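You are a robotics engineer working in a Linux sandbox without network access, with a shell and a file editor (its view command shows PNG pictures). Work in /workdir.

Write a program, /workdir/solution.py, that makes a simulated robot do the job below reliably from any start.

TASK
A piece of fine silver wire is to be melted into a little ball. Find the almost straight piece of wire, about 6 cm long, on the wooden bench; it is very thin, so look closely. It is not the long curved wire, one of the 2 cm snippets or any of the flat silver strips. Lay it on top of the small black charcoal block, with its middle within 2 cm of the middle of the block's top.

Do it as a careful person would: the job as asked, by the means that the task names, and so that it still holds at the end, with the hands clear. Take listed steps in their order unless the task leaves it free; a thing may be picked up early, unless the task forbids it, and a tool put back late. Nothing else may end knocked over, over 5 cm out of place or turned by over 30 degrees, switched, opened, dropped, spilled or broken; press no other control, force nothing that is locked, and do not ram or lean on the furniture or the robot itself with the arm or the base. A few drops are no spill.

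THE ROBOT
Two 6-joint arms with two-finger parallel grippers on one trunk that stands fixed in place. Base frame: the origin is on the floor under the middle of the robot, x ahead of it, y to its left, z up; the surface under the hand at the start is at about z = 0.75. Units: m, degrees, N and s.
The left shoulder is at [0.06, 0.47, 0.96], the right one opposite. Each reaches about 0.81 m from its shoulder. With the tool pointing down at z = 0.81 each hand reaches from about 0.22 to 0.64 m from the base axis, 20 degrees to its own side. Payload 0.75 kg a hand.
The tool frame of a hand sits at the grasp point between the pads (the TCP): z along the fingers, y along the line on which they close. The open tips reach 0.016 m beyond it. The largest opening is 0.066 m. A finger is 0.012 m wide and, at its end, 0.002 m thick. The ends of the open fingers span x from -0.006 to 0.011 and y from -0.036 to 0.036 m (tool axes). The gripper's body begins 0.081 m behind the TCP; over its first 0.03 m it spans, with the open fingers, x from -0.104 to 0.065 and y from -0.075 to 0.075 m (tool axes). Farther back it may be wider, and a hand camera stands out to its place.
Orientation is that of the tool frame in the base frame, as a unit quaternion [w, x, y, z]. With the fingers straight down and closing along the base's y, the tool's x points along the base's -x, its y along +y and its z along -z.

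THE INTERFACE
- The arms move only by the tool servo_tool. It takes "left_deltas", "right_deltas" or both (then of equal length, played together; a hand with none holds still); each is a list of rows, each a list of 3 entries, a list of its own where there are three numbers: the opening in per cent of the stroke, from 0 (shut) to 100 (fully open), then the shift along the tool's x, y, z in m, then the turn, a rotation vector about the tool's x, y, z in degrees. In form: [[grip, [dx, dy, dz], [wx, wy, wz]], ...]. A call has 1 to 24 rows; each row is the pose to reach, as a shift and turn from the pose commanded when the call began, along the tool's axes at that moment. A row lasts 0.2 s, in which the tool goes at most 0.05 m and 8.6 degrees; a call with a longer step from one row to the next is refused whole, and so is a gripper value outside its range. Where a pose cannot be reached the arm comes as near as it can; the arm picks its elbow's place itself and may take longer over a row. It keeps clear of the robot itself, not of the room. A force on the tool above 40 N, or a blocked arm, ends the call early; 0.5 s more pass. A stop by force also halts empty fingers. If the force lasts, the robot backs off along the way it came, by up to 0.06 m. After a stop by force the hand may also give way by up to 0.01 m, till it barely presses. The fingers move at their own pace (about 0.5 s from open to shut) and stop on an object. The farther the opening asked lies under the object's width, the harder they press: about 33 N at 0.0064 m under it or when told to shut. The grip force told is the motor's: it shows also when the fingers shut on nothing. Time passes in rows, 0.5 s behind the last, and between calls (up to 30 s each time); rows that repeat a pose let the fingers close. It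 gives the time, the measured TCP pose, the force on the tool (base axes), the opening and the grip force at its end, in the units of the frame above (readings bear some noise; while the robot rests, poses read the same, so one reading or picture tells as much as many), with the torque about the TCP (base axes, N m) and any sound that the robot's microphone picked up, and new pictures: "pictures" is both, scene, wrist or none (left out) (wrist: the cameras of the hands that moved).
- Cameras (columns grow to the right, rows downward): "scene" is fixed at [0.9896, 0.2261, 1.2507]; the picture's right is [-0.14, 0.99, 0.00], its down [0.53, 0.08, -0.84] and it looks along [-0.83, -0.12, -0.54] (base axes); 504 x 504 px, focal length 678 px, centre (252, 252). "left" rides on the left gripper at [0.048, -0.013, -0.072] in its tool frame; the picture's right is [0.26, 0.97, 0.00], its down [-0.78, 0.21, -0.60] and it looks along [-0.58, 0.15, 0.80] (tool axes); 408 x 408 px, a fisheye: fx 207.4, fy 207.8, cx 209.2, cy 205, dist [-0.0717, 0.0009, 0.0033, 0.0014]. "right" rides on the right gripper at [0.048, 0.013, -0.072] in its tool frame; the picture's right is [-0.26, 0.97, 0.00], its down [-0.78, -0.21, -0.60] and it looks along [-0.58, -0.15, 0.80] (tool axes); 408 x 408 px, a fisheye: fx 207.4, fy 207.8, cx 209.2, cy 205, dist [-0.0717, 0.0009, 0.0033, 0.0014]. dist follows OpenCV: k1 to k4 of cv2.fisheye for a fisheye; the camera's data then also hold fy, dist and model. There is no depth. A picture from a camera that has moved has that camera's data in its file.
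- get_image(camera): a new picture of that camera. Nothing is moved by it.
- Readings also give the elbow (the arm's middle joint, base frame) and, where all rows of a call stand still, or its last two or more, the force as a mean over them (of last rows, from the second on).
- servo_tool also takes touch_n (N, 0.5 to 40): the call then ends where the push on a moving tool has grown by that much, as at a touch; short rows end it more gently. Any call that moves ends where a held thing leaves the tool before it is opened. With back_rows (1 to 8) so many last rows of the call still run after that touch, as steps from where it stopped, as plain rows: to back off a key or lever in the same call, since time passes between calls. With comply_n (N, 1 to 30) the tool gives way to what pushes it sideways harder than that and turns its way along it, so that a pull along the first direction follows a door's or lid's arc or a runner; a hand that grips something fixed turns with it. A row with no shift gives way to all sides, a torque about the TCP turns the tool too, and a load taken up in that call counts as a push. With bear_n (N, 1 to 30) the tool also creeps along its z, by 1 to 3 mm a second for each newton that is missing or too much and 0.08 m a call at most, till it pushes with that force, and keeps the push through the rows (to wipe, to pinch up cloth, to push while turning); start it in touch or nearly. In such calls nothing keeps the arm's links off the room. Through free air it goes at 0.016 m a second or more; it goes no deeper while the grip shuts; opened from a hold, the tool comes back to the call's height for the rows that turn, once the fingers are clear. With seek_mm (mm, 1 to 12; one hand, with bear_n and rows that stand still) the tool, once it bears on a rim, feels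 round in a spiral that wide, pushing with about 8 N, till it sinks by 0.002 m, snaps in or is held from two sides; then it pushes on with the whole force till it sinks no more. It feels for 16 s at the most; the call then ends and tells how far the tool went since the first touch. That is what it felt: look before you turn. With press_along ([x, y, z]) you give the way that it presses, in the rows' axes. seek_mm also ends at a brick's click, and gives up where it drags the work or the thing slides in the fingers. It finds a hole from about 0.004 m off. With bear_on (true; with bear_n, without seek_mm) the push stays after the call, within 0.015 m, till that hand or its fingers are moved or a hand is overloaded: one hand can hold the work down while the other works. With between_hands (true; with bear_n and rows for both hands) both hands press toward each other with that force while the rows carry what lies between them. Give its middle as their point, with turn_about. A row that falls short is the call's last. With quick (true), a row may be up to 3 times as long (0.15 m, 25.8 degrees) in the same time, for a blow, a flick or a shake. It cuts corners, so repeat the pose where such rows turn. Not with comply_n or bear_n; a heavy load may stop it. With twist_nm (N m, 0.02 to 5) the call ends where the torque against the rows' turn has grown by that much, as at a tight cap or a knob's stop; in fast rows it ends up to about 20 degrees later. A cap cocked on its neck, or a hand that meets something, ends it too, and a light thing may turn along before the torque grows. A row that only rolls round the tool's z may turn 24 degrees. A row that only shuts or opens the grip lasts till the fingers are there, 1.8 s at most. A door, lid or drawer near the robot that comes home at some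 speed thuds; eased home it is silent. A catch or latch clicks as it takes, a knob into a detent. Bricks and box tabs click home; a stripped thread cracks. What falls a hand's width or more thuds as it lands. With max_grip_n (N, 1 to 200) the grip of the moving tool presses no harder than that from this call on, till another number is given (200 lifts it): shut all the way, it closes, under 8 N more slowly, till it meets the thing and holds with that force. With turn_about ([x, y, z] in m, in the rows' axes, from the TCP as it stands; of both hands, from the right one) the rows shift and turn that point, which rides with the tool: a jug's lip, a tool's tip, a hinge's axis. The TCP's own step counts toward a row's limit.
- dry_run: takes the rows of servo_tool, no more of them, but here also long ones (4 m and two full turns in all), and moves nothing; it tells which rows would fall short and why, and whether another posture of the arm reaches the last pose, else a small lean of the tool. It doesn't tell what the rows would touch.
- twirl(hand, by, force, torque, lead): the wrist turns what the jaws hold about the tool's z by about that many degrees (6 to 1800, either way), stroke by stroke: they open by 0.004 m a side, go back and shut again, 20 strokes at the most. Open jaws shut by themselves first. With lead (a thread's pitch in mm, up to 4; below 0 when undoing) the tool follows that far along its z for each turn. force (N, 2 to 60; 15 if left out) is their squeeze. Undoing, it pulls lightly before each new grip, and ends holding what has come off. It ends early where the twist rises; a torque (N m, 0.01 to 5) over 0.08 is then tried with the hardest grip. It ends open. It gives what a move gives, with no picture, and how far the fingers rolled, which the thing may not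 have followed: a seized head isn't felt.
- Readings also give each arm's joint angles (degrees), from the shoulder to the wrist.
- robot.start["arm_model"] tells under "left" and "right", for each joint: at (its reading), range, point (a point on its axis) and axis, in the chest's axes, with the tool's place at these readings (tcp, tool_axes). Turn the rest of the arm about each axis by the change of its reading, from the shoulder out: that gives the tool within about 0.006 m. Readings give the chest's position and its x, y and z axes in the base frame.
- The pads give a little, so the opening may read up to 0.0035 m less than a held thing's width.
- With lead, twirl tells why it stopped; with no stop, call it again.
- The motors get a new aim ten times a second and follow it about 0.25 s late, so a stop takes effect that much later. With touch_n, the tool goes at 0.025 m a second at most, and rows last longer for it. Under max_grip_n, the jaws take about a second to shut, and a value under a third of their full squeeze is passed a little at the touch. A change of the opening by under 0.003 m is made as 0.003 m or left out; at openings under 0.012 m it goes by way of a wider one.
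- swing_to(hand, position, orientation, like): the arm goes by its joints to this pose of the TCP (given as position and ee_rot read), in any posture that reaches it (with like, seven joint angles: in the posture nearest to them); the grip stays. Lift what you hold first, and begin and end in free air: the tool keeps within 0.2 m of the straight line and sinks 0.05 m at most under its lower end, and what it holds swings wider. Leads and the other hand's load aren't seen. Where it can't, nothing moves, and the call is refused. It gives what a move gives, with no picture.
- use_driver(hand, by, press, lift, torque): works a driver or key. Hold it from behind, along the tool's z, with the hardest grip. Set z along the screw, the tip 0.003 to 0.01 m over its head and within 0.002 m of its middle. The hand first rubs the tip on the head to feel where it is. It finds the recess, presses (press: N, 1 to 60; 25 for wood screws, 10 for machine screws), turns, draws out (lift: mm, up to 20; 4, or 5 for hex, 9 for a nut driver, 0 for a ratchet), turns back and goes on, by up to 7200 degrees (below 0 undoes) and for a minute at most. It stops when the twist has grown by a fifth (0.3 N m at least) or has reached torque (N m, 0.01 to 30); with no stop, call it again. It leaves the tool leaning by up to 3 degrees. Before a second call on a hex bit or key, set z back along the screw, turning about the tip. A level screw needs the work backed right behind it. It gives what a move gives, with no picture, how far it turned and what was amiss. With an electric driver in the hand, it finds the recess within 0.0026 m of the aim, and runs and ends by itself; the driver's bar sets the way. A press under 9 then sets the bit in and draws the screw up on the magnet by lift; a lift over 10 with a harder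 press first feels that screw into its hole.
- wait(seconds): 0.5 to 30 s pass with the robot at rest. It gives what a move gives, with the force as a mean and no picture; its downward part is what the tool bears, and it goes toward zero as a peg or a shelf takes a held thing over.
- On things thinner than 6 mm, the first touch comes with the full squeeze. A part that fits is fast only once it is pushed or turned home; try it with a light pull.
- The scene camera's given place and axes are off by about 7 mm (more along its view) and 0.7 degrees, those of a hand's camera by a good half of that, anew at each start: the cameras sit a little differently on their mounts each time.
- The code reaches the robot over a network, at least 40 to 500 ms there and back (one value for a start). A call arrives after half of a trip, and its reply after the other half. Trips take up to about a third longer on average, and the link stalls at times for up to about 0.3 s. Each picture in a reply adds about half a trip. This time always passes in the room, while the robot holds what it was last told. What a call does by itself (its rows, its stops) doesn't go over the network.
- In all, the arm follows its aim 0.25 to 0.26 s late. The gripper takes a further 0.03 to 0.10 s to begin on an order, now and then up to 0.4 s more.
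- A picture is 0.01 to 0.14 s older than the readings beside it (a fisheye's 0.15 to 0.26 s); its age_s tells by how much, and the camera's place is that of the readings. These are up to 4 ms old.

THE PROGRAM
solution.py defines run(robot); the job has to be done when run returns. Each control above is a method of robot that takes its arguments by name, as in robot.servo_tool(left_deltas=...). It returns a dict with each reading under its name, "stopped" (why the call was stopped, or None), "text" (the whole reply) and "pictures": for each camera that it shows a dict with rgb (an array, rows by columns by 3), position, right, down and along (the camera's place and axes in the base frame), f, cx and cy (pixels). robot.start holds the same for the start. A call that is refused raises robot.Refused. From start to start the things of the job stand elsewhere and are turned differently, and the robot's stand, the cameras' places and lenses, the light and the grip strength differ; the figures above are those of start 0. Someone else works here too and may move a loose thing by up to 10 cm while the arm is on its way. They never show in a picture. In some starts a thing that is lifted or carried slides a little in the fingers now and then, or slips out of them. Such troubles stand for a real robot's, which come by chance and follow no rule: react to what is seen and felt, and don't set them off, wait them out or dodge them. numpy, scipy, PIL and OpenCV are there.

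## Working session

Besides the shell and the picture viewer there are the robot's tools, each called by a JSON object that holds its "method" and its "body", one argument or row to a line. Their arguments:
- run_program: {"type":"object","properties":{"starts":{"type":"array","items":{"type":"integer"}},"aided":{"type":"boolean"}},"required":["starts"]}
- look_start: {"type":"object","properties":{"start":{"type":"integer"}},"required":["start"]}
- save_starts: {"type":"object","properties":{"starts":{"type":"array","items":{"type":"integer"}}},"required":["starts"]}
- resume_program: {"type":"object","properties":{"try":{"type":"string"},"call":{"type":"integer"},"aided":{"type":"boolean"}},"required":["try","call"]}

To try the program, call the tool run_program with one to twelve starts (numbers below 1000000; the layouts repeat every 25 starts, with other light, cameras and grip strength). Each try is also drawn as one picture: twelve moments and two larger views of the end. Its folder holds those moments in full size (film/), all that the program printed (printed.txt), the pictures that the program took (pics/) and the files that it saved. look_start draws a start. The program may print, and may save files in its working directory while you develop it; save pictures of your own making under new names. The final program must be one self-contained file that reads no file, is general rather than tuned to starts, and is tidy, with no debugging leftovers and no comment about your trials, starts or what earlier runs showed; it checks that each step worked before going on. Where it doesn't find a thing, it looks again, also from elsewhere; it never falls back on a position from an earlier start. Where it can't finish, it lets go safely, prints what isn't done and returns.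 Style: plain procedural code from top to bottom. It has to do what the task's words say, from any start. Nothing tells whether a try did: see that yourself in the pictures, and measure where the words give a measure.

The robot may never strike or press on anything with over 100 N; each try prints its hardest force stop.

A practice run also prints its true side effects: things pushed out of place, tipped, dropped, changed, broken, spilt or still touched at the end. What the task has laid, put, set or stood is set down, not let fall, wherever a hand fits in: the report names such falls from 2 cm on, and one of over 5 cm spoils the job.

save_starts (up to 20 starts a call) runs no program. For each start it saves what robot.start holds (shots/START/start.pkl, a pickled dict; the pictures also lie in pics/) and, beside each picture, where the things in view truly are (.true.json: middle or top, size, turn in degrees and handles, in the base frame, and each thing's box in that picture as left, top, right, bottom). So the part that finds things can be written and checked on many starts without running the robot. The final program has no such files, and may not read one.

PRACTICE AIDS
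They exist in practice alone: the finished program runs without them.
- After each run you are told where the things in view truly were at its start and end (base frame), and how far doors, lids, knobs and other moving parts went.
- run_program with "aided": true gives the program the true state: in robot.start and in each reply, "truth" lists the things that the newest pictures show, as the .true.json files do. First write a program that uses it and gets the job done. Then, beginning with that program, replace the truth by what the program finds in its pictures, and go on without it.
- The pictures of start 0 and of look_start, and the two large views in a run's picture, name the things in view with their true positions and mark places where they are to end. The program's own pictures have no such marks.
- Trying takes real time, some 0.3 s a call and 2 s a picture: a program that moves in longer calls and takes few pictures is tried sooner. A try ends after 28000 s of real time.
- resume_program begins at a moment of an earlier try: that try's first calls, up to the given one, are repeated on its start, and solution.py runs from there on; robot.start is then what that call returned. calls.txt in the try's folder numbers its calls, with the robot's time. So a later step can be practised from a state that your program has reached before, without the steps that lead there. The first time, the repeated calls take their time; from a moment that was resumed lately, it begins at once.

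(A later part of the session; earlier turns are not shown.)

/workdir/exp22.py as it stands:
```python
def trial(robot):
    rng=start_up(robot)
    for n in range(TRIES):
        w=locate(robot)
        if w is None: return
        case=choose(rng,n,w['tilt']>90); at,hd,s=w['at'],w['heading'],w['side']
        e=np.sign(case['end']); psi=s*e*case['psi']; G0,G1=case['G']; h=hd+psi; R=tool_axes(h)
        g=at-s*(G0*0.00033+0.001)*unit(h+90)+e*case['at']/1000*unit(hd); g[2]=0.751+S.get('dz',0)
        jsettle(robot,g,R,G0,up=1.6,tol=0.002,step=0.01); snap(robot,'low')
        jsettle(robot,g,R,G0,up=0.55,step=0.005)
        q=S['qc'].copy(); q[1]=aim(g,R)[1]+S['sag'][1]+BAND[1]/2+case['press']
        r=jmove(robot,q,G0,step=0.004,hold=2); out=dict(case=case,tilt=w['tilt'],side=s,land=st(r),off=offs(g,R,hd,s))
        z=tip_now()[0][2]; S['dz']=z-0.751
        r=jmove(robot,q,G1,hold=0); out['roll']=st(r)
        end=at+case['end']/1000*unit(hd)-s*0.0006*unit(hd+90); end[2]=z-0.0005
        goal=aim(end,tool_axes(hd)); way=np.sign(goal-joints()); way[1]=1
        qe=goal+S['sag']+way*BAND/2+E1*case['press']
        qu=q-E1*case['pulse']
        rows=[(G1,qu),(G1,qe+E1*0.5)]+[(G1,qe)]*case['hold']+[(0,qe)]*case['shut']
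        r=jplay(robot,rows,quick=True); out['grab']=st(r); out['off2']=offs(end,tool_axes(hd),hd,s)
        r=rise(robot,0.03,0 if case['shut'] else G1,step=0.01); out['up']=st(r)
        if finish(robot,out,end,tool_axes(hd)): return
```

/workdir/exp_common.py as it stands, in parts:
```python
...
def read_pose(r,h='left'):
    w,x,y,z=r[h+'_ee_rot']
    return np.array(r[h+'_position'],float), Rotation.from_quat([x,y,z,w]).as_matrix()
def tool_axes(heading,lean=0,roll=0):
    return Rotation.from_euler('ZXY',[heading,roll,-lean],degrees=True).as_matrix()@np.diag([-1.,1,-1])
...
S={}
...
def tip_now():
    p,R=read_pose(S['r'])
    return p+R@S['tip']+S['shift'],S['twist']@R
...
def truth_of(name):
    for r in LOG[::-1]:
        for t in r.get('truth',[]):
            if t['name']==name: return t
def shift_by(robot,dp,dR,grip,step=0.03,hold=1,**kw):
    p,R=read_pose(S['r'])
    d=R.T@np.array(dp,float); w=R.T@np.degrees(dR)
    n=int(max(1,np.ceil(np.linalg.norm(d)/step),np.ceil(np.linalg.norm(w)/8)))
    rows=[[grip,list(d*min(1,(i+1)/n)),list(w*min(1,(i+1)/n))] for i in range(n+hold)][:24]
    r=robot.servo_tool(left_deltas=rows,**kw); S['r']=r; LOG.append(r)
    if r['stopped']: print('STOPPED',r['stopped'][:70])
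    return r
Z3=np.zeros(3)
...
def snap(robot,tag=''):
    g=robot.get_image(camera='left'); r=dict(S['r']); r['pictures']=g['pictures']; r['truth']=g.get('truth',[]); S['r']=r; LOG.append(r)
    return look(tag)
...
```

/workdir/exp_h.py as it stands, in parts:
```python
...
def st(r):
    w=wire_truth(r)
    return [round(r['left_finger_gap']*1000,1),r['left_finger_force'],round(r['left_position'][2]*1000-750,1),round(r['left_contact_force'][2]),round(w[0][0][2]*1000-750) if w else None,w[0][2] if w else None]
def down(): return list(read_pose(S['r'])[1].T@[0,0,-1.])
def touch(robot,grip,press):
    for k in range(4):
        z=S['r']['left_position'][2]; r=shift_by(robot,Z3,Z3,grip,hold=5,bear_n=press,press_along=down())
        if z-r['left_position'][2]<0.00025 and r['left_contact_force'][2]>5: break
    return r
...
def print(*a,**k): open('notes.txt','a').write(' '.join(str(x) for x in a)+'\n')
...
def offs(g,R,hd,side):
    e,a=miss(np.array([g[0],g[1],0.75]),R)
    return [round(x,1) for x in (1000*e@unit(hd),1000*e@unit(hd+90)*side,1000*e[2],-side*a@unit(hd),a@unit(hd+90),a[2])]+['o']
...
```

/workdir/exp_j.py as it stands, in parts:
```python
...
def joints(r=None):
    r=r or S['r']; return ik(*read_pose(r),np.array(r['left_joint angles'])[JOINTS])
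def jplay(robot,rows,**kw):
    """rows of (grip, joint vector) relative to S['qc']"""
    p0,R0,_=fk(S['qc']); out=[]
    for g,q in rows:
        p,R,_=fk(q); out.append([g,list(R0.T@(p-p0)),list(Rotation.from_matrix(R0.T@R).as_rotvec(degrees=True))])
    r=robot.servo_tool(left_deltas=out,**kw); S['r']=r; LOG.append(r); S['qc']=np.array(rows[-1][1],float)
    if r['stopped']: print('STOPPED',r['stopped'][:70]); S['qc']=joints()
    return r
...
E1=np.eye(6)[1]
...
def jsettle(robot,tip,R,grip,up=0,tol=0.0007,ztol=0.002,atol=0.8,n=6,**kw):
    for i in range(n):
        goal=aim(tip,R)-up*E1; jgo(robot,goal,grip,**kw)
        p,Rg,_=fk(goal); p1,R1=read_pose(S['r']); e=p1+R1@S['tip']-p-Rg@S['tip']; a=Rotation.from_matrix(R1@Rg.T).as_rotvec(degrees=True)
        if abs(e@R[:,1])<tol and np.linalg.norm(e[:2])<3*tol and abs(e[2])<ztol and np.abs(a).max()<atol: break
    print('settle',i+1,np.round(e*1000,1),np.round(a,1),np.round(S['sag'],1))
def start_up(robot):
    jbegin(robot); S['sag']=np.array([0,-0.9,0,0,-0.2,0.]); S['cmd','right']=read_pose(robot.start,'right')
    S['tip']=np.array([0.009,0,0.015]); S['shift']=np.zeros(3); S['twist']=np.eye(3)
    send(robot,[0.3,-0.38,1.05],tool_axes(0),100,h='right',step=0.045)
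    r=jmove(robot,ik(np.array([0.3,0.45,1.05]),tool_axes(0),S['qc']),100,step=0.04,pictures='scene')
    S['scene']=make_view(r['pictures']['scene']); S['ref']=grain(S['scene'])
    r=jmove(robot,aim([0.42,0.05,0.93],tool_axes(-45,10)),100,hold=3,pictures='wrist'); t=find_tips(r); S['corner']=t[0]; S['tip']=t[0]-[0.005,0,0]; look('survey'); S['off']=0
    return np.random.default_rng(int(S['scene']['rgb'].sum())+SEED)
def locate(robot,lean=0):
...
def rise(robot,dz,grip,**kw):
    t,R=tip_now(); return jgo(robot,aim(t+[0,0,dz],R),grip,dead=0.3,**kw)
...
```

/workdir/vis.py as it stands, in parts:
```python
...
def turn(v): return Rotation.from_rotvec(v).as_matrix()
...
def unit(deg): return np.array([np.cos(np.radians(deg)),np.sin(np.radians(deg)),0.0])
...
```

{"method": "run_program", "body": {
  "starts": [3,7,32],
  "aided": true
}}

```text
start 3: the program ran to its end; ended at 182 s after 121 calls; force stops 1, the hardest at 40 N; side effects: wire short on the floor; wire short was dropped, not set down; picture: runs/032_start3/film.png
truly, at the start (base frame, m): short silver wire middle [0.345, -0.005, 0.75], turned -90.0 degrees; charcoal block middle [0.613, 0.098, 0.76], turned 179.0 degrees; silver bezel strip middle [0.328, 0.204, 0.751], turned -90.0 degrees; long silver offcut middle [0.38, 0.231, 0.75], turned -90.0 degrees; first silver bezel strip bend middle [0.336, 0.186, 0.75], turned to 0.0 degrees (shut 0.0, open 80.0); short silver offcut middle [0.394, 0.228, 0.75], turned -90.0 degrees; second silver bezel strip bend middle [0.345, 0.17, 0.75], turned to 0.0 degrees (shut 0.0, open 80.0); brass tweezers middle [0.44, 0.221, 0.755], turned 46.0 degrees; third silver bezel strip bend middle [0.352, 0.154, 0.751], turned to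 0.0 degrees (shut 0.0, open 80.0); brass tweezers arm middle [0.439, 0.227, 0.755], turned to -0.0 degrees (shut 0.0, open 4.0); fourth silver bezel strip bend middle [0.358, 0.141, 0.752], turned to 0.0 degrees (shut 0.0, open 80.0); soldering pick middle [0.434, 0.177, 0.754], turned 43.0 degrees; silver star plate middle [0.464, 0.143, 0.75], turned -90.0 degrees; silver star plate middle [0.487, 0.176, 0.75], turned -90.0 degrees; torch igniter button middle [0.585, -0.075, 0.897], slid to -0.0 (shut 0.0, open 0.005); torch gas knob middle [0.585, -0.1, 0.875], turned to 0.0 degrees (shut 0.0, open 120.0)
truly, at the end (base frame, m): short silver wire middle [0.109, 0.254, 0.0], turned -143.0 degrees; charcoal block middle [0.613, 0.098, 0.76], turned 179.0 degrees; third long silver wire bend middle [0.394, 0.0, 0.75], turned to -0.0 degrees (shut 0.0, open 80.0); second long silver wire bend middle [0.415, 0.029, 0.75], turned to -0.0 degrees (shut 0.0, open 80.0); first long silver wire bend middle [0.417, 0.064, 0.75], turned to -0.0 degrees (shut 0.0, open 80.0); long silver wire middle [0.403, 0.096, 0.75], turned -90.0 degrees; thin silver offcut middle [0.447, 0.086, 0.75], turned -90.0 degrees; silver star plate middle [0.47, 0.115, 0.75], turned -90.0 degrees; soldering pick middle [0.434, 0.177, 0.754], turned 43.0 degrees; silver star plate middle [0.464, 0.143, 0.75], turned -90.0 degrees; narrow silver ring middle [0.515, -0.18, 0.756], turned -90.0 degrees; brass tweezers middle [0.44, 0.221, 0.755], turned 46.0 degrees; silver star plate middle [0.487, 0.176, 0.75], turned -90.0 degrees; butane blowtorch middle [0.585, -0.059, 0.821], turned -90.0 degrees; long silver offcut middle [0.38, 0.231, 0.75], turned -90.0 degrees; blackened silver ring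 middle [0.51, -0.212, 0.757], turned -90.0 degrees
truly, parts that move: first silver bezel strip bend turns from 0 (shut) to 80 (open) degrees: 0 at the start, 0 to 0 on the way, 0 at the end; second silver bezel strip bend turns from 0 (shut) to 80 (open) degrees: 0 at the start, 0 to 0 on the way, 0 at the end; third silver bezel strip bend turns from 0 (shut) to 80 (open) degrees: 0 at the start, 0 to 0 on the way, 0 at the end; brass tweezers arm turns from 0 (shut) to 4 (open) degrees: -0 at the start, -0 to -0 on the way, -0 at the end; fourth silver bezel strip bend turns from 0 (shut) to 80 (open) degrees: 0 at the start, 0 to 0 on the way, 0 at the end; torch igniter button slides from 0 (shut) to 5 (open) mm: -0 at the start, -0 to -0 on the way, -0 at the end; torch gas knob turns from 0 (shut) to 120 (open) degrees: 0 at the start, 0 to 0 on the way, 0 at the end; third hand jaw turns from 0 (shut) to 10 (open) degrees: -0 at the start, -0 to -0 on the way, -0 at the end

start 7: the program ran to its end; ended at 204 s after 155 calls; force stops 2, the hardest at 40 N; side effects: none; picture: runs/032_start7/film.png
truly, at the start (base frame, m): short silver wire middle [0.337, 0.201, 0.75], turned -90.0 degrees; charcoal block middle [0.495, 0.158, 0.76], turned 25.0 degrees; soldering block middle [0.409, 0.556, 0.786], turned -69.0 degrees; third hand jaw middle [0.58, 0.439, 0.826], turned to -0.0 degrees (shut 0.0, open 10.0); long silver offcut middle [0.38, 0.331, 0.75], turned -90.0 degrees; short silver offcut middle [0.394, 0.328, 0.75], turned -90.0 degrees; brass tweezers arm middle [0.439, 0.327, 0.755], turned to -0.0 degrees (shut 0.0, open 4.0); brass tweezers middle [0.44, 0.321, 0.755], turned 46.0 degrees; soldering board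 middle [0.451, 0.565, 0.771], turned -90.0 degrees; third hand arm middle [0.59, 0.401, 0.818], turned to 0.0 degrees (shut -25.0, open 50.0); silver bezel strip middle [0.328, 0.304, 0.751], turned -90.0 degrees; wire rack middle [0.443, 0.576, 0.757], turned -90.0 degrees; first silver bezel strip bend middle [0.336, 0.286, 0.75], turned to 0.0 degrees (shut 0.0, open 80.0); soldering pick middle [0.434, 0.277, 0.754], turned 43.0 degrees; third hand swivel middle [0.61, 0.371, 0.818], turned to 0.0 degrees (shut -80.0, open 80.0); second silver bezel strip bend middle [0.345, 0.27, 0.75], turned to 0.0 degrees (shut 0.0, open 80.0)
truly, at the end (base frame, m): short silver wire middle [0.315, 0.195, 0.75], turned -105.0 degrees; charcoal block middle [0.495, 0.158, 0.76], turned 25.0 degrees; fourth silver bezel strip bend middle [0.358, 0.241, 0.752], turned to 0.0 degrees (shut 0.0, open 80.0); third silver bezel strip bend middle [0.352, 0.254, 0.751], turned to 0.0 degrees (shut 0.0, open 80.0); second silver bezel strip bend middle [0.345, 0.27, 0.75], turned to 0.0 degrees (shut 0.0, open 80.0); first silver bezel strip bend middle [0.336, 0.286, 0.75], turned to 0.0 degrees (shut 0.0, open 80.0); silver bezel strip middle [0.328, 0.304, 0.751], turned -90.0 degrees; thin silver offcut middle [0.447, 0.186, 0.75], turned -90.0 degrees; soldering pick middle [0.434, 0.277, 0.754], turned 43.0 degrees; silver star plate middle [0.47, 0.215, 0.75], turned -90.0 degrees; silver star plate middle [0.464, 0.243, 0.75], turned -90.0 degrees; long silver offcut middle [0.38, 0.331, 0.75], turned -90.0 degrees; short silver offcut middle [0.394, 0.328, 0.75], turned -90.0 degrees; brass tweezers middle [0.44, 0.321, 0.755], turned 46.0 degrees; brass tweezers arm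 middle [0.439, 0.327, 0.755], turned to -0.0 degrees (shut 0.0, open 4.0); silver star plate middle [0.487, 0.276, 0.75], turned -90.0 degrees
truly, parts that move: third hand jaw turns from 0 (shut) to 10 (open) degrees: -0 at the start, -0 to -0 on the way, -0 at the end; brass tweezers arm turns from 0 (shut) to 4 (open) degrees: -0 at the start, -0 to -0 on the way, -0 at the end; third hand arm turns from -25 (shut) to 50 (open) degrees: 0 at the start, 0 to 0 on the way, 0 at the end; first silver bezel strip bend turns from 0 (shut) to 80 (open) degrees: 0 at the start, 0 to 0 on the way, 0 at the end; third hand swivel turns from -80 (shut) to 80 (open) degrees: 0 at the start, 0 to 0 on the way, 0 at the end; second silver bezel strip bend turns from 0 (shut) to 80 (open) degrees: 0 at the start, 0 to 0 on the way, 0 at the end; torch igniter button slides from 0 (shut) to 5 (open) mm: -0 at the start, -0 to -0 on the way, -0 at the end; torch gas knob turns from 0 (shut) to 120 (open) degrees: 0 at the start, 0 to 0 on the way, 0 at the end

start 32: the program ran to its end; ended at 222 s after 149 calls; force stops 1, the hardest at 40 N; side effects: none; picture: runs/032_start32/film.png
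truly, at the start (base frame, m): charcoal block middle [0.495, 0.158, 0.76], turned 25.0 degrees; soldering block middle [0.409, 0.556, 0.786], turned -69.0 degrees; long silver offcut middle [0.38, 0.331, 0.75], turned -90.0 degrees; third hand jaw middle [0.58, 0.439, 0.826], turned to -0.0 degrees (shut 0.0, open 10.0); brass tweezers arm middle [0.439, 0.327, 0.755], turned to -0.0 degrees (shut 0.0, open 4.0); soldering board middle [0.451, 0.565, 0.771], turned -90.0 degrees; brass tweezers middle [0.44, 0.321, 0.755], turned 46.0 degrees; silver bezel strip middle [0.328, 0.304, 0.751], turned -90.0 degrees; third hand arm middle [0.59, 0.401, 0.818], turned to 0.0 degrees (shut -25.0, open 50.0); first silver bezel strip bend middle [0.336, 0.286, 0.75], turned to 0.0 degrees (shut 0.0, open 80.0); wire rack middle [0.443, 0.576, 0.757], turned -90.0 degrees; second silver bezel strip bend middle [0.345, 0.27, 0.75], turned to 0.0 degrees (shut 0.0, open 80.0); soldering pick middle [0.434, 0.277, 0.754], turned 43.0 degrees; clear pot middle [0.332, 0.643, 0.789], turned -90.0 degrees; third silver bezel strip bend middle [0.352, 0.254, 0.751], turned to 0.0 degrees (shut 0.0, open 80.0); third hand swivel middle [0.61, 0.371, 0.818], turned to 0.0 degrees (shut -80.0, open 80.0)
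truly, at the end (base frame, m): short silver wire middle [0.337, 0.198, 0.75], turned -61.0 degrees; charcoal block middle [0.495, 0.158, 0.76], turned 25.0 degrees; fourth silver bezel strip bend middle [0.358, 0.241, 0.752], turned to 0.0 degrees (shut 0.0, open 80.0); third silver bezel strip bend middle [0.352, 0.254, 0.751], turned to 0.0 degrees (shut 0.0, open 80.0); second silver bezel strip bend middle [0.345, 0.27, 0.75], turned to 0.0 degrees (shut 0.0, open 80.0); first silver bezel strip bend middle [0.336, 0.286, 0.75], turned to 0.0 degrees (shut 0.0, open 80.0); silver bezel strip middle [0.328, 0.304, 0.751], turned -90.0 degrees; soldering pick middle [0.434, 0.277, 0.754], turned 43.0 degrees; long silver offcut middle [0.38, 0.331, 0.75], turned -90.0 degrees; short silver offcut middle [0.394, 0.328, 0.75], turned -90.0 degrees; silver star plate middle [0.464, 0.243, 0.75], turned -90.0 degrees; silver star plate middle [0.47, 0.215, 0.75], turned -90.0 degrees; brass tweezers middle [0.44, 0.321, 0.755], turned 46.0 degrees; brass tweezers arm middle [0.439, 0.327, 0.755], turned to -0.0 degrees (shut 0.0, open 4.0); silver star plate middle [0.487, 0.276, 0.75], turned -90.0 degrees; butane blowtorch middle [0.585, 0.041, 0.821], turned -90.0 degrees
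truly, parts that move: third hand jaw turns from 0 (shut) to 10 (open) degrees: -0 at the start, -0 to -0 on the way, -0 at the end; brass tweezers arm turns from 0 (shut) to 4 (open) degrees: -0 at the start, -0 to -0 on the way, -0 at the end; third hand arm turns from -25 (shut) to 50 (open) degrees: 0 at the start, 0 to 0 on the way, 0 at the end; first silver bezel strip bend turns from 0 (shut) to 80 (open) degrees: 0 at the start, 0 to 0 on the way, 0 at the end; second silver bezel strip bend turns from 0 (shut) to 80 (open) degrees: 0 at the start, 0 to 0 on the way, 0 at the end; third silver bezel strip bend turns from 0 (shut) to 80 (open) degrees: 0 at the start, 0 to 0 on the way, 0 at the end; third hand swivel turns from -80 (shut) to 80 (open) degrees: 0 at the start, 0 to 0 on the way, 0 at the end; torch igniter button slides from 0 (shut) to 5 (open) mm: -0 at the start, -0 to -0 on the way, -0 at the end
```

```bash
cd /workdir; python3 agg.py 032 -v | sed -e 's/psi15 at0 G\[25,18\] //; s/pre0.9 //'
```

```text
3 end-20 pul6.0 hol0 shu0  t0 |la 16.7/0 z16.8 F12 w1 t5 |of -1.9 -0.3 1.5 -0.3 0.1 -0.1 |ro 12.0/0 z16.3 F14 w0 t0 |gr 12.2/1 z16.3 F10 w0 t0 |of 5.7 -2.9 0.8 -0.1 -0.8 -0.6 
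3 end-20 pul7.5 hol3 shu0  t0 |la 16.7/0 z16.8 F9 w0 t0 |of -0.2 0.7 2.4 -0.1 0.4 -0.4 |ro 11.6/0 z16.6 F8 w2 t73 |gr 11.8/0 z16.3 F12 w0 t0 |of 4.3 1.8 1.7 -0.0 -0.6 0.1 
3 end20 pul6.0 hol10 shu0  t0 |la 16.7/1 z16.7 F8 w0 t2 |of 0.8 -0.4 1.1 -0.2 0.5 0.2 |ro 12.0/0 z16.7 F7 w2 t78 |gr 12.0/0 z16.3 F11 w0 t0 |of -4.3 -2.9 0.8 0.2 0.9 -0.1 
3 end20 pul7.5 hol2 shu1  t0 |la 16.9/0 z16.8 F14 w1 t5 |of 1.4 -0.2 1.3 -0.0 -0.4 0.3 |ro 12.0/1 z16.7 F14 w2 t75 |gr 0.0/26 z16.8 F14 w0 t2 |of -1.1 2.9 1.6 0.2 0.8 0.1 
3 end-20 pul6.0 hol3 shu1  t0 |la 16.0/0 z16.7 F11 w1 t4 |of -1.0 0.1 1.2 0.1 0.5 -0.2 |ro 12.0/0 z16.4 F9 w2 t113 |gr 0.0/31 z16.1 F10 w1 t159 |of 3.1 -3.5 0.4 0.1 -0.4 0.2 
3 end-20 pul6.0 hol4 shu1  t180 |la 16.0/0 z16.7 F12 w1 t175 |of -0.3 -0.0 1.3 -0.4 -0.4 0.7 |ro 12.2/1 z16.8 F12 w2 t106 |gr 0.0/26 z16.3 F9 w0 t180 |of 5.1 0.8 0.9 0.3 -0.9 -0.1 
3 end20 pul7.5 hol0 shu0  t180 |la 16.0/0 z17.0 F11 w0 t178 |of -0.7 -1.1 1.6 -0.0 0.1 0.1 |ro 12.2/1 z16.6 F11 w2 t67 |gr 12.3/1 z16.2 F19 w0 t0 |of -5.7 1.3 0.9 -0.0 0.8 -0.5 
3 end20 pul6.0 hol3 shu0  t0 |la 16.9/0 z16.7 F12 w1 t6 |of 0.1 -0.3 1.2 -0.3 -0.0 -0.1 |ro 12.0/0 z16.5 F12 w2 t110 |gr 11.8/0 z16.0 F4 w0 t180 |of -4.3 -2.5 0.6 0.2 0.1 2.6 
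3 end-20 pul6.0 hol10 shu0  t180 |la 16.9/0 z16.8 F14 w1 t175 |of -1.1 -0.7 1.4 -0.1 -0.1 0.0 |ro 12.2/0 z16.7 F14 w2 t107 |gr 11.8/0 z16.8 F11 w3 t121 |of 2.6 -4.7 1.4 0.3 -0.6 0.4 
3 end20 pul6.0 hol2 shu1  t180 |la 16.9/0 z16.9 F8 w0 t178 |of -1.3 -0.1 1.4 -0.1 0.4 -0.1 |ro 12.2/1 z16.8 F8 w2 t68 |gr 0.0/26 z16.3 F14 w-739 t36 |of 0.8 -0.3 0.8 -0.3 0.3 0.5 LOST
32 end20 pul6.0 hol0 shu0  t0 |la 16.1/0 z15.3 F13 w1 t6 |of -3.0 -0.8 -1.5 0.3 0.7 0.1 |ro 12.0/0 z15.0 F11 w2 t110 |gr 11.4/0 z14.5 F27 w0 t180 |of -7.5 -1.3 -2.2 0.3 1.1 0.8 
32 end20 pul7.5 hol3 shu0  t180 |la 17.3/0 z15.3 F15 w1 t175 |of -0.6 -0.2 -1.4 -0.3 0.5 0.0 |ro 12.4/1 z15.1 F14 w2 t65 |gr 12.3/0 z14.7 F20 w0 t0 |of -4.6 -1.7 -2.0 0.1 1.0 -0.3 
32 end20 pul6.0 hol10 shu0  t0 |la 16.2/0 z14.9 F16 w0 t0 |of 0.2 -0.7 -1.3 -0.0 -0.3 0.3 |ro 14.5/6 z14.9 F17 w0 t0 |gr 11.5/0 z15.3 F19 w1 t4 |of -3.1 -0.9 -0.8 0.2 0.8 0.1 
32 end20 pul6.0 hol2 shu1  t0 |la 16.2/0 z15.1 F16 w1 t5 |of 0.0 0.1 -0.9 -0.1 0.0 0.0 |ro 12.3/0 z14.8 F16 w2 t109 |gr 0.0/22 z14.8 F18 w1 t168 |of -4.3 0.3 -1.1 0.3 1.0 0.2 
32 end20 pul7.5 hol3 shu1  t180 |la 16.1/0 z15.3 F11 w1 t175 |of -0.5 -1.3 -1.7 -0.2 -0.0 0.1 |ro 11.8/0 z14.9 F14 w0 t180 |gr 0.0/21 z15.0 F17 w4 t72 |of -0.5 -1.6 -2.0 0.1 0.1 -0.2 
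32 end-20 pul7.5 hol4 shu1  t180 |la 16.1/0 z15.6 F15 w1 t175 |of 0.4 -0.1 -0.7 -0.0 -0.1 -0.1 |ro 12.2/1 z15.3 F20 w2 t70 |gr 0.0/0 z15.1 F2 w0 t0 |of 3.6 4.6 -1.2 -0.3 -0.2 -0.3 
32 end-20 pul7.5 hol0 shu0  t0 |la 15.9/0 z15.2 F14 w1 t5 |of 1.1 -0.4 -1.5 0.4 -0.6 0.5 |ro 12.0/0 z15.1 F13 w2 t70 |gr 12.4/2 z14.8 F22 w0 t0 |of 4.1 -2.5 -1.9 0.1 -0.3 -1.0 
32 end20 pul6.0 hol3 shu0  t0 |la 16.8/0 z15.4 F14 w1 t6 |of 0.1 0.4 -0.9 0.2 -0.2 0.2 |ro 11.7/0 z14.9 F15 w2 t71 |gr 11.8/0 z14.7 F16 w0 t0 |of -5.2 -0.1 -1.5 0.2 0.8 0.4 
32 end20 pul7.5 hol10 shu0  t0 |la 16.9/0 z15.0 F13 w1 t5 |of 1.7 -0.3 -1.3 -0.1 0.0 0.2 |ro 12.2/0 z15.2 F11 w1 t5 |gr 11.5/0 z14.6 F18 w0 t0 |of -3.8 -1.4 -1.6 0.2 0.9 1.0 
32 end-20 pul7.5 hol2 shu1  t0 |la 16.9/0 z15.2 F14 w1 t6 |of 2.2 -0.4 -1.4 -0.1 -0.7 -0.3 |ro 11.8/0 z14.7 F14 w0 t0 |gr 0.0/22 z14.8 F15 w0 t0 |of 5.0 -0.7 -1.8 -0.0 -0.8 0.3 
32 end-20 pul7.5 hol3 shu1  t0 |la 16.1/0 z15.2 F14 w1 t6 |of -0.0 0.2 -1.2 -0.2 -0.2 -0.1 |ro 12.3/1 z15.1 F13 w2 t116 |gr 0.0/21 z14.7 F17 w0 t180 |of 2.1 -0.5 -1.8 0.3 -0.2 -0.1 
32 end-20 pul6.0 hol4 shu1  t180 |la 15.8/0 z15.8 F13 w1 t175 |of 0.2 0.2 -0.5 0.2 -0.0 0.3 |ro 11.8/0 z15.5 F13 w2 t70 |gr 0.0/19 z15.4 F7 w1 t5 |of 4.3 0.5 -0.9 0.1 -0.3 -0.6 
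7 end20 pul7.5 hol0 shu0  t0 |la 15.6/0 z15.1 F14 w0 t2 |of -0.5 -0.3 1.0 0.3 0.5 0.2 |ro 11.5/0 z15.0 F14 w2 t72 |gr 11.3/0 z14.7 F24 w0 t0 |of -4.3 -0.9 0.6 0.4 0.8 0.4 
7 end-20 pul7.5 hol3 shu0  t0 |la 16.6/0 z15.2 F15 w0 t4 |of -0.0 -0.1 1.1 0.3 -0.4 -0.0 |ro 11.7/1 z14.8 F15 w2 t111 |gr 12.2/2 z14.8 F18 w0 t180 |of 2.9 -0.3 0.7 -0.1 0.1 -0.5 
7 end20 pul7.5 hol10 shu0  t180 |la 16.6/0 z15.6 F11 w0 t177 |of 1.5 0.2 1.1 -0.2 -0.3 0.5 |ro 11.5/0 z15.3 F13 w2 t71 |gr 11.7/1 z14.6 F17 w0 t0 |of -5.6 -1.5 0.2 -0.3 1.6 -0.4 
7 end-20 pul7.5 hol2 shu1  t0 |la 16.3/0 z15.4 F17 w0 t2 |of -0.4 -0.2 1.2 -0.1 -0.2 0.3 |ro 11.5/0 z15.3 F18 w2 t71 |gr 0.7/2 z15.1 F0 w2 t24 |of 3.0 -4.0 0.9 0.6 -0.2 1.0 HELD
7 end-20 pul6.0 hol3 shu1  t0 |la 16.6/0 z15.3 F14 w1 t5 |of 0.6 -0.8 0.9 0.2 -0.4 0.2 |ro 11.5/0 z14.9 F14 w2 t116 |gr 0.0/26 z14.9 F15 w0 t180 |of 3.3 -0.2 0.4 -0.4 -0.7 -0.3 
7 end-20 pul6.0 hol4 shu1  t180 |la 16.1/0 z15.3 F13 w1 t173 |of 1.8 -0.6 0.9 -0.2 0.1 0.8 |ro 12.0/0 z14.7 F11 w2 t64 |gr 0.0/26 z15.1 F13 w0 t180 |of 7.0 -1.3 0.6 0.2 -1.1 -0.3 
7 end20 pul7.5 hol0 shu0  t180 |la 15.6/0 z15.6 F16 w0 t178 |of 2.3 -0.2 1.0 0.1 -0.8 0.1 |ro 11.7/1 z15.1 F18 w0 t180 |gr 12.2/2 z14.7 F23 w0 t180 |of -5.3 -0.6 0.3 -0.1 1.3 -0.7 
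7 end20 pul6.0 hol3 shu0  t180 |la 16.6/0 z15.5 F17 w0 t178 |of -0.2 -0.1 1.1 0.1 0.2 -0.2 |ro 11.7/1 z14.9 F15 w2 t61 |gr 12.0/1 z14.7 F20 w0 t0 |of -5.5 -2.5 0.3 -0.1 1.2 -0.6 
7 end20 pul7.5 hol10 shu0  t0 |la 16.6/0 z15.4 F16 w0 t1 |of 2.9 1.6 1.8 -0.2 -0.4 -0.3 |ro 11.5/0 z15.0 F14 w2 t71 |gr 11.3/0 z14.3 F22 w0 t0 |of -4.4 -1.7 0.9 0.5 1.0 0.7 
7 end20 pul6.0 hol2 shu1  t0 |la 16.6/0 z15.1 F13 w0 t1 |of -1.1 -0.1 0.7 0.1 0.5 -0.2 |ro 11.7/0 z15.0 F13 w2 t110 |gr 0.0/25 z14.5 F19 w0 t180 |of -1.3 -0.2 0.2 0.4 0.3 -0.2 
7 end20 pul7.5 hol3 shu1  t0 |la 15.9/0 z15.2 F15 w0 t4 |of -1.1 0.0 1.6 -0.2 0.3 0.4 |ro 12.0/0 z14.8 F14 w2 t109 |gr 0.0/23 z14.7 F15 w0 t180 |of -4.0 1.3 1.2 0.2 0.8 -0.1 
7 end20 pul7.5 hol4 shu1  t0 |la 16.1/0 z15.3 F18 w1 t5 |of -0.9 0.7 1.3 -0.3 0.0 -0.4 |ro 12.2/0 z15.0 F15 w2 t83 |gr 0.0/26 z14.9 F18 w1 t5 |of -4.6 -0.1 1.1 0.7 0.9 -0.4 
psi: 15 n34 H1 L1;
at: 0 n34 H1 L1;
G: [25, 18] n34 H1 L1;
end: -20 n14 H1 L0;  20 n20 H0 L1;
press: 0.9 n34 H1 L1;
pulse: 6.0 n16 H0 L1;  7.5 n18 H1 L0;
hold: 0 n6 H0 L0;  10 n6 H0 L0;  2 n6 H1 L1;  3 n11 H0 L0;  4 n5 H0 L0;
shut: 0 n18 H0 L0;  1 n16 H1 L1;
start: 3 n10 H0 L1;  32 n12 H0 L0;  7 n12 H1 L0;
```

```bash
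cd /workdir; python3 - <<'E'
s=open('exp22.py').read()
a=s.index("        qu=q-E1"); b=s.index("        r=rise(")
s=s[:a]+'''        qu=q-E1*case['pulse']; n=case['ramp']
        rows=[(G1,q-E1*2.5)]*(n>0)+[(G1,q-E1*(2.5+(case['pulse']-2.5)*(i+1)/n)) for i in range(n)]+[(G1,qu)]*(case['hold']+(n==0))
        r=jplay(robot,rows); out['free']=st(r)
'''+s[b:].replace("0 if case['shut'] else G1","G1")
open('exp24.py','w').write(s)
E
cat > cases.py <<'E'
SEED=3; TRIES=15
def choose(rng,n,flipped):
    return dict(psi=15,at=0,G=(25,18),end=int(rng.choice([-20,20])),press=0.6,pulse=4.8,ramp=int(rng.choice([0,1])),hold=[0,1,2,4,8][n%5])
E
cat vis.py exp_common.py exp_h.py exp_j.py cases.py exp24.py > solution.py
```

```text
(no output)
```

{"method": "run_program", "body": {
  "starts": [3,7,32],
  "aided": true
}}

```text
start 3: the program ran to its end; ended at 273 s after 191 calls; force stops 0; side effects: none; picture: runs/033_start3/film.png
truly, at the start (base frame, m): short silver wire middle [0.345, -0.005, 0.75], turned -90.0 degrees; charcoal block middle [0.613, 0.098, 0.76], turned 179.0 degrees; silver bezel strip middle [0.328, 0.204, 0.751], turned -90.0 degrees; long silver offcut middle [0.38, 0.231, 0.75], turned -90.0 degrees; first silver bezel strip bend middle [0.336, 0.186, 0.75], turned to 0.0 degrees (shut 0.0, open 80.0); short silver offcut middle [0.394, 0.228, 0.75], turned -90.0 degrees; second silver bezel strip bend middle [0.345, 0.17, 0.75], turned to 0.0 degrees (shut 0.0, open 80.0); brass tweezers middle [0.44, 0.221, 0.755], turned 46.0 degrees; third silver bezel strip bend middle [0.352, 0.154, 0.751], turned to 0.0 degrees (shut 0.0, open 80.0); brass tweezers arm middle [0.439, 0.227, 0.755], turned to -0.0 degrees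 (shut 0.0, open 4.0); fourth silver bezel strip bend middle [0.358, 0.141, 0.752], turned to 0.0 degrees (shut 0.0, open 80.0); soldering pick middle [0.434, 0.177, 0.754], turned 43.0 degrees; silver star plate middle [0.464, 0.143, 0.75], turned -90.0 degrees; silver star plate middle [0.487, 0.176, 0.75], turned -90.0 degrees; torch igniter button middle [0.585, -0.075, 0.897], slid to -0.0 (shut 0.0, open 0.005); torch gas knob middle [0.585, -0.1, 0.875], turned to 0.0 degrees (shut 0.0, open 120.0)
truly, at the end (base frame, m): short silver wire middle [0.346, -0.008, 0.75], turned -78.0 degrees; charcoal block middle [0.613, 0.098, 0.76], turned 179.0 degrees; first long silver wire bend middle [0.417, 0.064, 0.75], turned to -0.0 degrees (shut 0.0, open 80.0); long silver wire middle [0.403, 0.096, 0.75], turned -90.0 degrees; thin silver offcut middle [0.447, 0.086, 0.75], turned -90.0 degrees; fourth silver bezel strip bend middle [0.358, 0.141, 0.752], turned to 0.0 degrees (shut 0.0, open 80.0); silver star plate middle [0.47, 0.115, 0.75], turned -90.0 degrees; red stone middle [0.475, 0.114, 0.752], turned -60.0 degrees; soldering pick middle [0.434, 0.177, 0.754], turned 43.0 degrees; purple stone middle [0.466, 0.142, 0.752], turned -90.0 degrees; silver star plate middle [0.464, 0.143, 0.75], turned -90.0 degrees; butane blowtorch middle [0.585, -0.059, 0.821], turned -90.0 degrees; pink stone middle [0.489, 0.175, 0.752], turned -90.0 degrees; silver star plate middle [0.487, 0.176, 0.75], turned -90.0 degrees; narrow silver ring middle [0.515, -0.18, 0.756], turned -90.0 degrees; brass tweezers middle [0.44, 0.221, 0.755], turned 46.0 degrees
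truly, parts that move: first silver bezel strip bend turns from 0 (shut) to 80 (open) degrees: 0 at the start, 0 to 0 on the way, 0 at the end; second silver bezel strip bend turns from 0 (shut) to 80 (open) degrees: 0 at the start, 0 to 0 on the way, 0 at the end; third silver bezel strip bend turns from 0 (shut) to 80 (open) degrees: 0 at the start, 0 to 0 on the way, 0 at the end; brass tweezers arm turns from 0 (shut) to 4 (open) degrees: -0 at the start, -0 to -0 on the way, -0 at the end; fourth silver bezel strip bend turns from 0 (shut) to 80 (open) degrees: 0 at the start, 0 to 0 on the way, 0 at the end; torch igniter button slides from 0 (shut) to 5 (open) mm: -0 at the start, -0 to -0 on the way, -0 at the end; torch gas knob turns from 0 (shut) to 120 (open) degrees: 0 at the start, 0 to 0 on the way, 0 at the end; third hand jaw turns from 0 (shut) to 10 (open) degrees: -0 at the start, -0 to -0 on the way, -0 at the end

start 7: the program ran to its end; ended at 218 s after 178 calls; force stops 0; side effects: none; picture: runs/033_start7/film.png
truly, at the start (base frame, m): short silver wire middle [0.337, 0.201, 0.75], turned -90.0 degrees; charcoal block middle [0.495, 0.158, 0.76], turned 25.0 degrees; soldering block middle [0.409, 0.556, 0.786], turned -69.0 degrees; third hand jaw middle [0.58, 0.439, 0.826], turned to -0.0 degrees (shut 0.0, open 10.0); long silver offcut middle [0.38, 0.331, 0.75], turned -90.0 degrees; short silver offcut middle [0.394, 0.328, 0.75], turned -90.0 degrees; brass tweezers arm middle [0.439, 0.327, 0.755], turned to -0.0 degrees (shut 0.0, open 4.0); brass tweezers middle [0.44, 0.321, 0.755], turned 46.0 degrees; soldering board middle [0.451, 0.565, 0.771], turned -90.0 degrees; third hand arm middle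 [0.59, 0.401, 0.818], turned to 0.0 degrees (shut -25.0, open 50.0); silver bezel strip middle [0.328, 0.304, 0.751], turned -90.0 degrees; wire rack middle [0.443, 0.576, 0.757], turned -90.0 degrees; first silver bezel strip bend middle [0.336, 0.286, 0.75], turned to 0.0 degrees (shut 0.0, open 80.0); soldering pick middle [0.434, 0.277, 0.754], turned 43.0 degrees; third hand swivel middle [0.61, 0.371, 0.818], turned to 0.0 degrees (shut -80.0, open 80.0); second silver bezel strip bend middle [0.345, 0.27, 0.75], turned to 0.0 degrees (shut 0.0, open 80.0)
truly, at the end (base frame, m): short silver wire middle [0.339, 0.201, 0.75], turned -95.0 degrees; charcoal block middle [0.495, 0.158, 0.76], turned 25.0 degrees; fourth silver bezel strip bend middle [0.358, 0.241, 0.752], turned to 0.0 degrees (shut 0.0, open 80.0); third silver bezel strip bend middle [0.352, 0.254, 0.751], turned to 0.0 degrees (shut 0.0, open 80.0); second silver bezel strip bend middle [0.345, 0.27, 0.75], turned to 0.0 degrees (shut 0.0, open 80.0); first silver bezel strip bend middle [0.336, 0.286, 0.75], turned to 0.0 degrees (shut 0.0, open 80.0); thin silver offcut middle [0.447, 0.186, 0.75], turned -90.0 degrees; soldering pick middle [0.434, 0.277, 0.754], turned 43.0 degrees; silver bezel strip middle [0.328, 0.304, 0.751], turned -90.0 degrees; silver star plate middle [0.47, 0.215, 0.75], turned -90.0 degrees; silver star plate middle [0.464, 0.243, 0.75], turned -90.0 degrees; long silver offcut middle [0.38, 0.331, 0.75], turned -90.0 degrees; brass tweezers middle [0.44, 0.321, 0.755], turned 46.0 degrees; short silver offcut middle [0.394, 0.328, 0.75], turned -90.0 degrees; brass tweezers arm middle [0.439, 0.327, 0.755], turned to -0.0 degrees (shut 0.0, open 4.0);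 silver star plate middle [0.487, 0.276, 0.75], turned -90.0 degrees
truly, parts that move: third hand jaw turns from 0 (shut) to 10 (open) degrees: -0 at the start, -0 to -0 on the way, -0 at the end; brass tweezers arm turns from 0 (shut) to 4 (open) degrees: -0 at the start, -0 to -0 on the way, -0 at the end; third hand arm turns from -25 (shut) to 50 (open) degrees: 0 at the start, 0 to 0 on the way, 0 at the end; first silver bezel strip bend turns from 0 (shut) to 80 (open) degrees: 0 at the start, 0 to 0 on the way, 0 at the end; third hand swivel turns from -80 (shut) to 80 (open) degrees: 0 at the start, 0 to 0 on the way, 0 at the end; second silver bezel strip bend turns from 0 (shut) to 80 (open) degrees: 0 at the start, 0 to 0 on the way, 0 at the end; torch igniter button slides from 0 (shut) to 5 (open) mm: -0 at the start, -0 to -0 on the way, -0 at the end; torch gas knob turns from 0 (shut) to 120 (open) degrees: 0 at the start, 0 to 0 on the way, 0 at the end

start 32: the program ran to its end; ended at 252 s after 177 calls; force stops 0; side effects: none; picture: runs/033_start32/film.png
truly, at the start (base frame, m): charcoal block middle [0.495, 0.158, 0.76], turned 25.0 degrees; soldering block middle [0.409, 0.556, 0.786], turned -69.0 degrees; long silver offcut middle [0.38, 0.331, 0.75], turned -90.0 degrees; third hand jaw middle [0.58, 0.439, 0.826], turned to -0.0 degrees (shut 0.0, open 10.0); brass tweezers arm middle [0.439, 0.327, 0.755], turned to -0.0 degrees (shut 0.0, open 4.0); soldering board middle [0.451, 0.565, 0.771], turned -90.0 degrees; brass tweezers middle [0.44, 0.321, 0.755], turned 46.0 degrees; silver bezel strip middle [0.328, 0.304, 0.751], turned -90.0 degrees; third hand arm middle [0.59, 0.401, 0.818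], turned to 0.0 degrees (shut -25.0, open 50.0); first silver bezel strip bend middle [0.336, 0.286, 0.75], turned to 0.0 degrees (shut 0.0, open 80.0); wire rack middle [0.443, 0.576, 0.757], turned -90.0 degrees; second silver bezel strip bend middle [0.345, 0.27, 0.75], turned to 0.0 degrees (shut 0.0, open 80.0); soldering pick middle [0.434, 0.277, 0.754], turned 43.0 degrees; clear pot middle [0.332, 0.643, 0.789], turned -90.0 degrees; third silver bezel strip bend middle [0.352, 0.254, 0.751], turned to 0.0 degrees (shut 0.0, open 80.0); third hand swivel middle [0.61, 0.371, 0.818], turned to 0.0 degrees (shut -80.0, open 80.0)
truly, at the end (base frame, m): short silver wire middle [0.342, 0.201, 0.75], turned -53.0 degrees; charcoal block middle [0.495, 0.158, 0.76], turned 25.0 degrees; fourth silver bezel strip bend middle [0.358, 0.241, 0.752], turned to 0.0 degrees (shut 0.0, open 80.0); third silver bezel strip bend middle [0.352, 0.254, 0.751], turned to 0.0 degrees (shut 0.0, open 80.0); second silver bezel strip bend middle [0.345, 0.27, 0.75], turned to 0.0 degrees (shut 0.0, open 80.0); first silver bezel strip bend middle [0.336, 0.286, 0.75], turned to 0.0 degrees (shut 0.0, open 80.0); soldering pick middle [0.434, 0.277, 0.754], turned 43.0 degrees; silver bezel strip middle [0.328, 0.304, 0.751], turned -90.0 degrees; silver star plate middle [0.47, 0.215, 0.75], turned -90.0 degrees; silver star plate middle [0.464, 0.243, 0.75], turned -90.0 degrees; long silver offcut middle [0.38, 0.331, 0.75], turned -90.0 degrees; short silver offcut middle [0.394, 0.328, 0.75], turned -90.0 degrees; brass tweezers middle [0.44, 0.321, 0.755], turned 46.0 degrees; brass tweezers arm middle [0.439, 0.327, 0.755], turned to -0.0 degrees (shut 0.0, open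 4.0); silver star plate middle [0.487, 0.276, 0.75], turned -90.0 degrees; butane blowtorch middle [0.585, 0.041, 0.821], turned -90.0 degrees
truly, parts that move: third hand jaw turns from 0 (shut) to 10 (open) degrees: -0 at the start, -0 to -0 on the way, -0 at the end; brass tweezers arm turns from 0 (shut) to 4 (open) degrees: -0 at the start, -0 to -0 on the way, -0 at the end; third hand arm turns from -25 (shut) to 50 (open) degrees: 0 at the start, 0 to 0 on the way, 0 at the end; first silver bezel strip bend turns from 0 (shut) to 80 (open) degrees: 0 at the start, 0 to 0 on the way, 0 at the end; second silver bezel strip bend turns from 0 (shut) to 80 (open) degrees: 0 at the start, 0 to 0 on the way, 0 at the end; third silver bezel strip bend turns from 0 (shut) to 80 (open) degrees: 0 at the start, 0 to 0 on the way, 0 at the end; third hand swivel turns from -80 (shut) to 80 (open) degrees: 0 at the start, 0 to 0 on the way, 0 at the end; torch igniter button slides from 0 (shut) to 5 (open) mm: -0 at the start, -0 to -0 on the way, -0 at the end
```

```bash
cd /workdir; python3 - <<'E'
from agg import *
R=rows('033')
for r in sorted(R,key=lambda r:(r['case']['hold'],r['case']['ramp'])):
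    print(r['start'],'h',r['case']['hold'],'r',r['case']['ramp'],'t',r['tilt'],r['roll'][5],r['free'][5],r['up'][5],'lift %.1f'%(r['free'][2]-r['roll'][2]),'F',r['roll'][3],'stroke %.1f'%(r['land'][0]-r['roll'][0]),'lat',r['off'][1],'LOST'*r['lost'])
E
```

```text
3 h 0 r 0 t 0 180 180 180 lift 15.6 F 9 stroke 4.9 lat -1.1 
3 h 0 r 0 t 0 70 0 0 lift 21.6 F 8 stroke 4.9 lat 0.7 
32 h 0 r 0 t 0 115 116 180 lift 14.9 F 7 stroke 3.9 lat 0.1 
32 h 0 r 0 t 180 65 64 0 lift 15.5 F 10 stroke 4.8 lat 0.1 
32 h 0 r 0 t 0 180 180 180 lift 14.2 F 13 stroke 5.1 lat -1.5 
7 h 0 r 0 t 0 110 180 180 lift 11.8 F 13 stroke 3.9 lat -0.1 
7 h 0 r 0 t 180 180 180 180 lift 14.3 F 11 stroke 4.2 lat -0.9 
7 h 0 r 0 t 180 180 180 180 lift 16.3 F 10 stroke 4.8 lat -0.8 
3 h 0 r 1 t 180 64 64 0 lift 19.4 F 8 stroke 4.9 lat 0.1 
7 h 1 r 0 t 180 68 0 0 lift 14.2 F 10 stroke 5.1 lat 0.5 
3 h 1 r 1 t 180 0 0 0 lift 24.0 F 7 stroke 4.9 lat -1.4 
3 h 1 r 1 t 0 69 0 0 lift 15.0 F 8 stroke 4.9 lat 0.3 
3 h 1 r 1 t 0 69 63 0 lift 17.2 F 9 stroke 4.9 lat 1.5 
32 h 1 r 1 t 180 71 63 0 lift 17.1 F 11 stroke 4.7 lat -0.1 
32 h 1 r 1 t 0 7 0 0 lift 14.2 F 12 stroke 4.8 lat 0.8 
32 h 1 r 1 t 180 110 180 180 lift 15.1 F 13 stroke 4.9 lat 1.3 
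7 h 1 r 1 t 180 66 63 0 lift 15.2 F 11 stroke 4.6 lat 0.6 
7 h 1 r 1 t 180 66 63 0 lift 14.2 F 10 stroke 4.8 lat 0.7 
3 h 2 r 0 t 0 5 0 0 lift 15.8 F 11 stroke 4.9 lat 0.3 
3 h 2 r 0 t 0 110 117 180 lift 23.8 F 7 stroke 4.9 lat 0.1 
32 h 2 r 0 t 0 0 0 0 lift 14.5 F 8 stroke 5.0 lat -0.4 
32 h 2 r 0 t 180 65 63 0 lift 16.4 F 11 stroke 5.0 lat -0.1 
7 h 2 r 0 t 0 111 117 180 lift 15.8 F 10 stroke 4.6 lat 1.2 
7 h 2 r 0 t 0 117 117 180 lift 15.5 F 12 stroke 4.8 lat -0.2 
7 h 2 r 0 t 0 110 180 180 lift 12.7 F 13 stroke 4.8 lat -0.3 
3 h 2 r 1 t 0 110 180 180 lift 15.4 F 10 stroke 4.9 lat 0.2 
32 h 2 r 1 t 0 115 180 180 lift 16.2 F 10 stroke 4.1 lat -0.5 
3 h 4 r 0 t 180 64 46 0 lift 19.5 F 6 stroke 4.9 lat -0.2 
7 h 4 r 0 t 180 66 0 0 lift 16.5 F 7 stroke 4.1 lat 0.3 
3 h 4 r 1 t 0 113 180 180 lift 19.9 F 6 stroke 4.7 lat 0.3 
3 h 4 r 1 t 180 110 180 180 lift 21.5 F 6 stroke 4.9 lat 0.8 
32 h 4 r 1 t 180 0 0 0 lift 14.9 F 12 stroke 4.8 lat -1.6 
32 h 4 r 1 t 0 110 180 180 lift 14.5 F 11 stroke 4.9 lat 1.1 
32 h 4 r 1 t 0 0 0 0 lift 14.0 F 14 stroke 4.4 lat -1.3 
7 h 4 r 1 t 180 89 0 0 lift 14.1 F 12 stroke 5.1 lat -0.2 
7 h 4 r 1 t 180 70 0 0 lift 15.9 F 8 stroke 5.1 lat 0.6 
3 h 8 r 0 t 180 68 0 0 lift 20.8 F 8 stroke 4.0 lat -0.4 
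3 h 8 r 0 t 0 113 180 180 lift 18.3 F 9 stroke 4.9 lat -1.0 
32 h 8 r 0 t 0 114 180 180 lift 12.2 F 13 stroke 4.6 lat 0.6 
32 h 8 r 0 t 180 66 0 0 lift 15.4 F 10 stroke 4.8 lat 1.1 
7 h 8 r 0 t 0 118 180 180 lift 15.2 F 9 stroke 4.8 lat -0.6 
3 h 8 r 1 t 180 0 0 0 lift 15.8 F 8 stroke 4.9 lat -0.9 
32 h 8 r 1 t 0 113 180 180 lift 13.1 F 14 stroke 4.7 lat 0.1 
7 h 8 r 1 t 0 110 180 180 lift 14.2 F 12 stroke 4.8 lat 1.1 
7 h 8 r 1 t 0 87 0 0 lift 16.1 F 10 stroke 3.9 lat -0.3 
```

```bash
cd /workdir; cat > exp25.py <<'E'
def wire_state():
    t=truth_of('short silver wire'); return np.array(t['centre'],float),t['yaw'],t['tilt']
def trial(robot):
    rng=start_up(robot)
    w=locate(robot); at,hd,s=w['at'],w['heading'],w['side']
    h=hd+90
    for G,press in CASES:
        w=locate(robot); at,hd,s=w['at'],w['heading'],w['side']; h=hd+90; R=tool_axes(h)
        g=at+s*0.001*unit(hd+90); g[2]=0.751
        jsettle(robot,g+[0,0,0.012],R,G,tol=0.002,step=0.01); snap(robot,'low')
        jsettle(robot,g+[0,0,0.004],R,G,tol=0.002,step=0.005)
        r=touch(robot,G,press); print('G',G,'press',press,'land',st(r),offs(g,R,hd,s))
        for a,b,c in [(-15,0,0),(-15,0,0),(15,0,0),(15,0,0),(0,-12,0),(0,-12,0),(0,12,0),(0,12,0),(0,0,25),(0,0,-25)]:
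            t0,R0=tip_now(); c0,y0,_=wire_state()
            W=np.radians([0,0,c]); arm=read_pose(S['r'])[1]@S['tip']
            r=shift_by(robot,(a*unit(hd)+b*s*unit(hd+90))/1000+arm-turn(W)@arm,W,G,step=0.003,hold=2,bear_n=press,press_along=down())
            t1,R1=tip_now(); c1,y1,tl=wire_state(); f=lambda d:'%.0f,%.0f'%(1000*d@unit(hd),1000*s*d@unit(hd+90))
            print('  ',(a,b,c),'tip',f(t1-t0),'%.0f'%Rotation.from_matrix(R1@R0.T).as_rotvec(degrees=True)[2],'wire',f(c1-c0),y1-y0,'t',tl,'z',st(r)[2],'F',np.round(r['left_contact_force']).tolist())
        r=shift_by(robot,[0,0,0.04],Z3,G,step=0.01); S['qc']=joints()-S['sag']*0-E1*1.5
E
cat > cases.py <<'E'
SEED=3; CASES=[(45,2),(20,2),(45,6)]
E
cat vis.py exp_common.py exp_h.py exp_j.py cases.py exp25.py > solution.py
```

```text
(no output)
```

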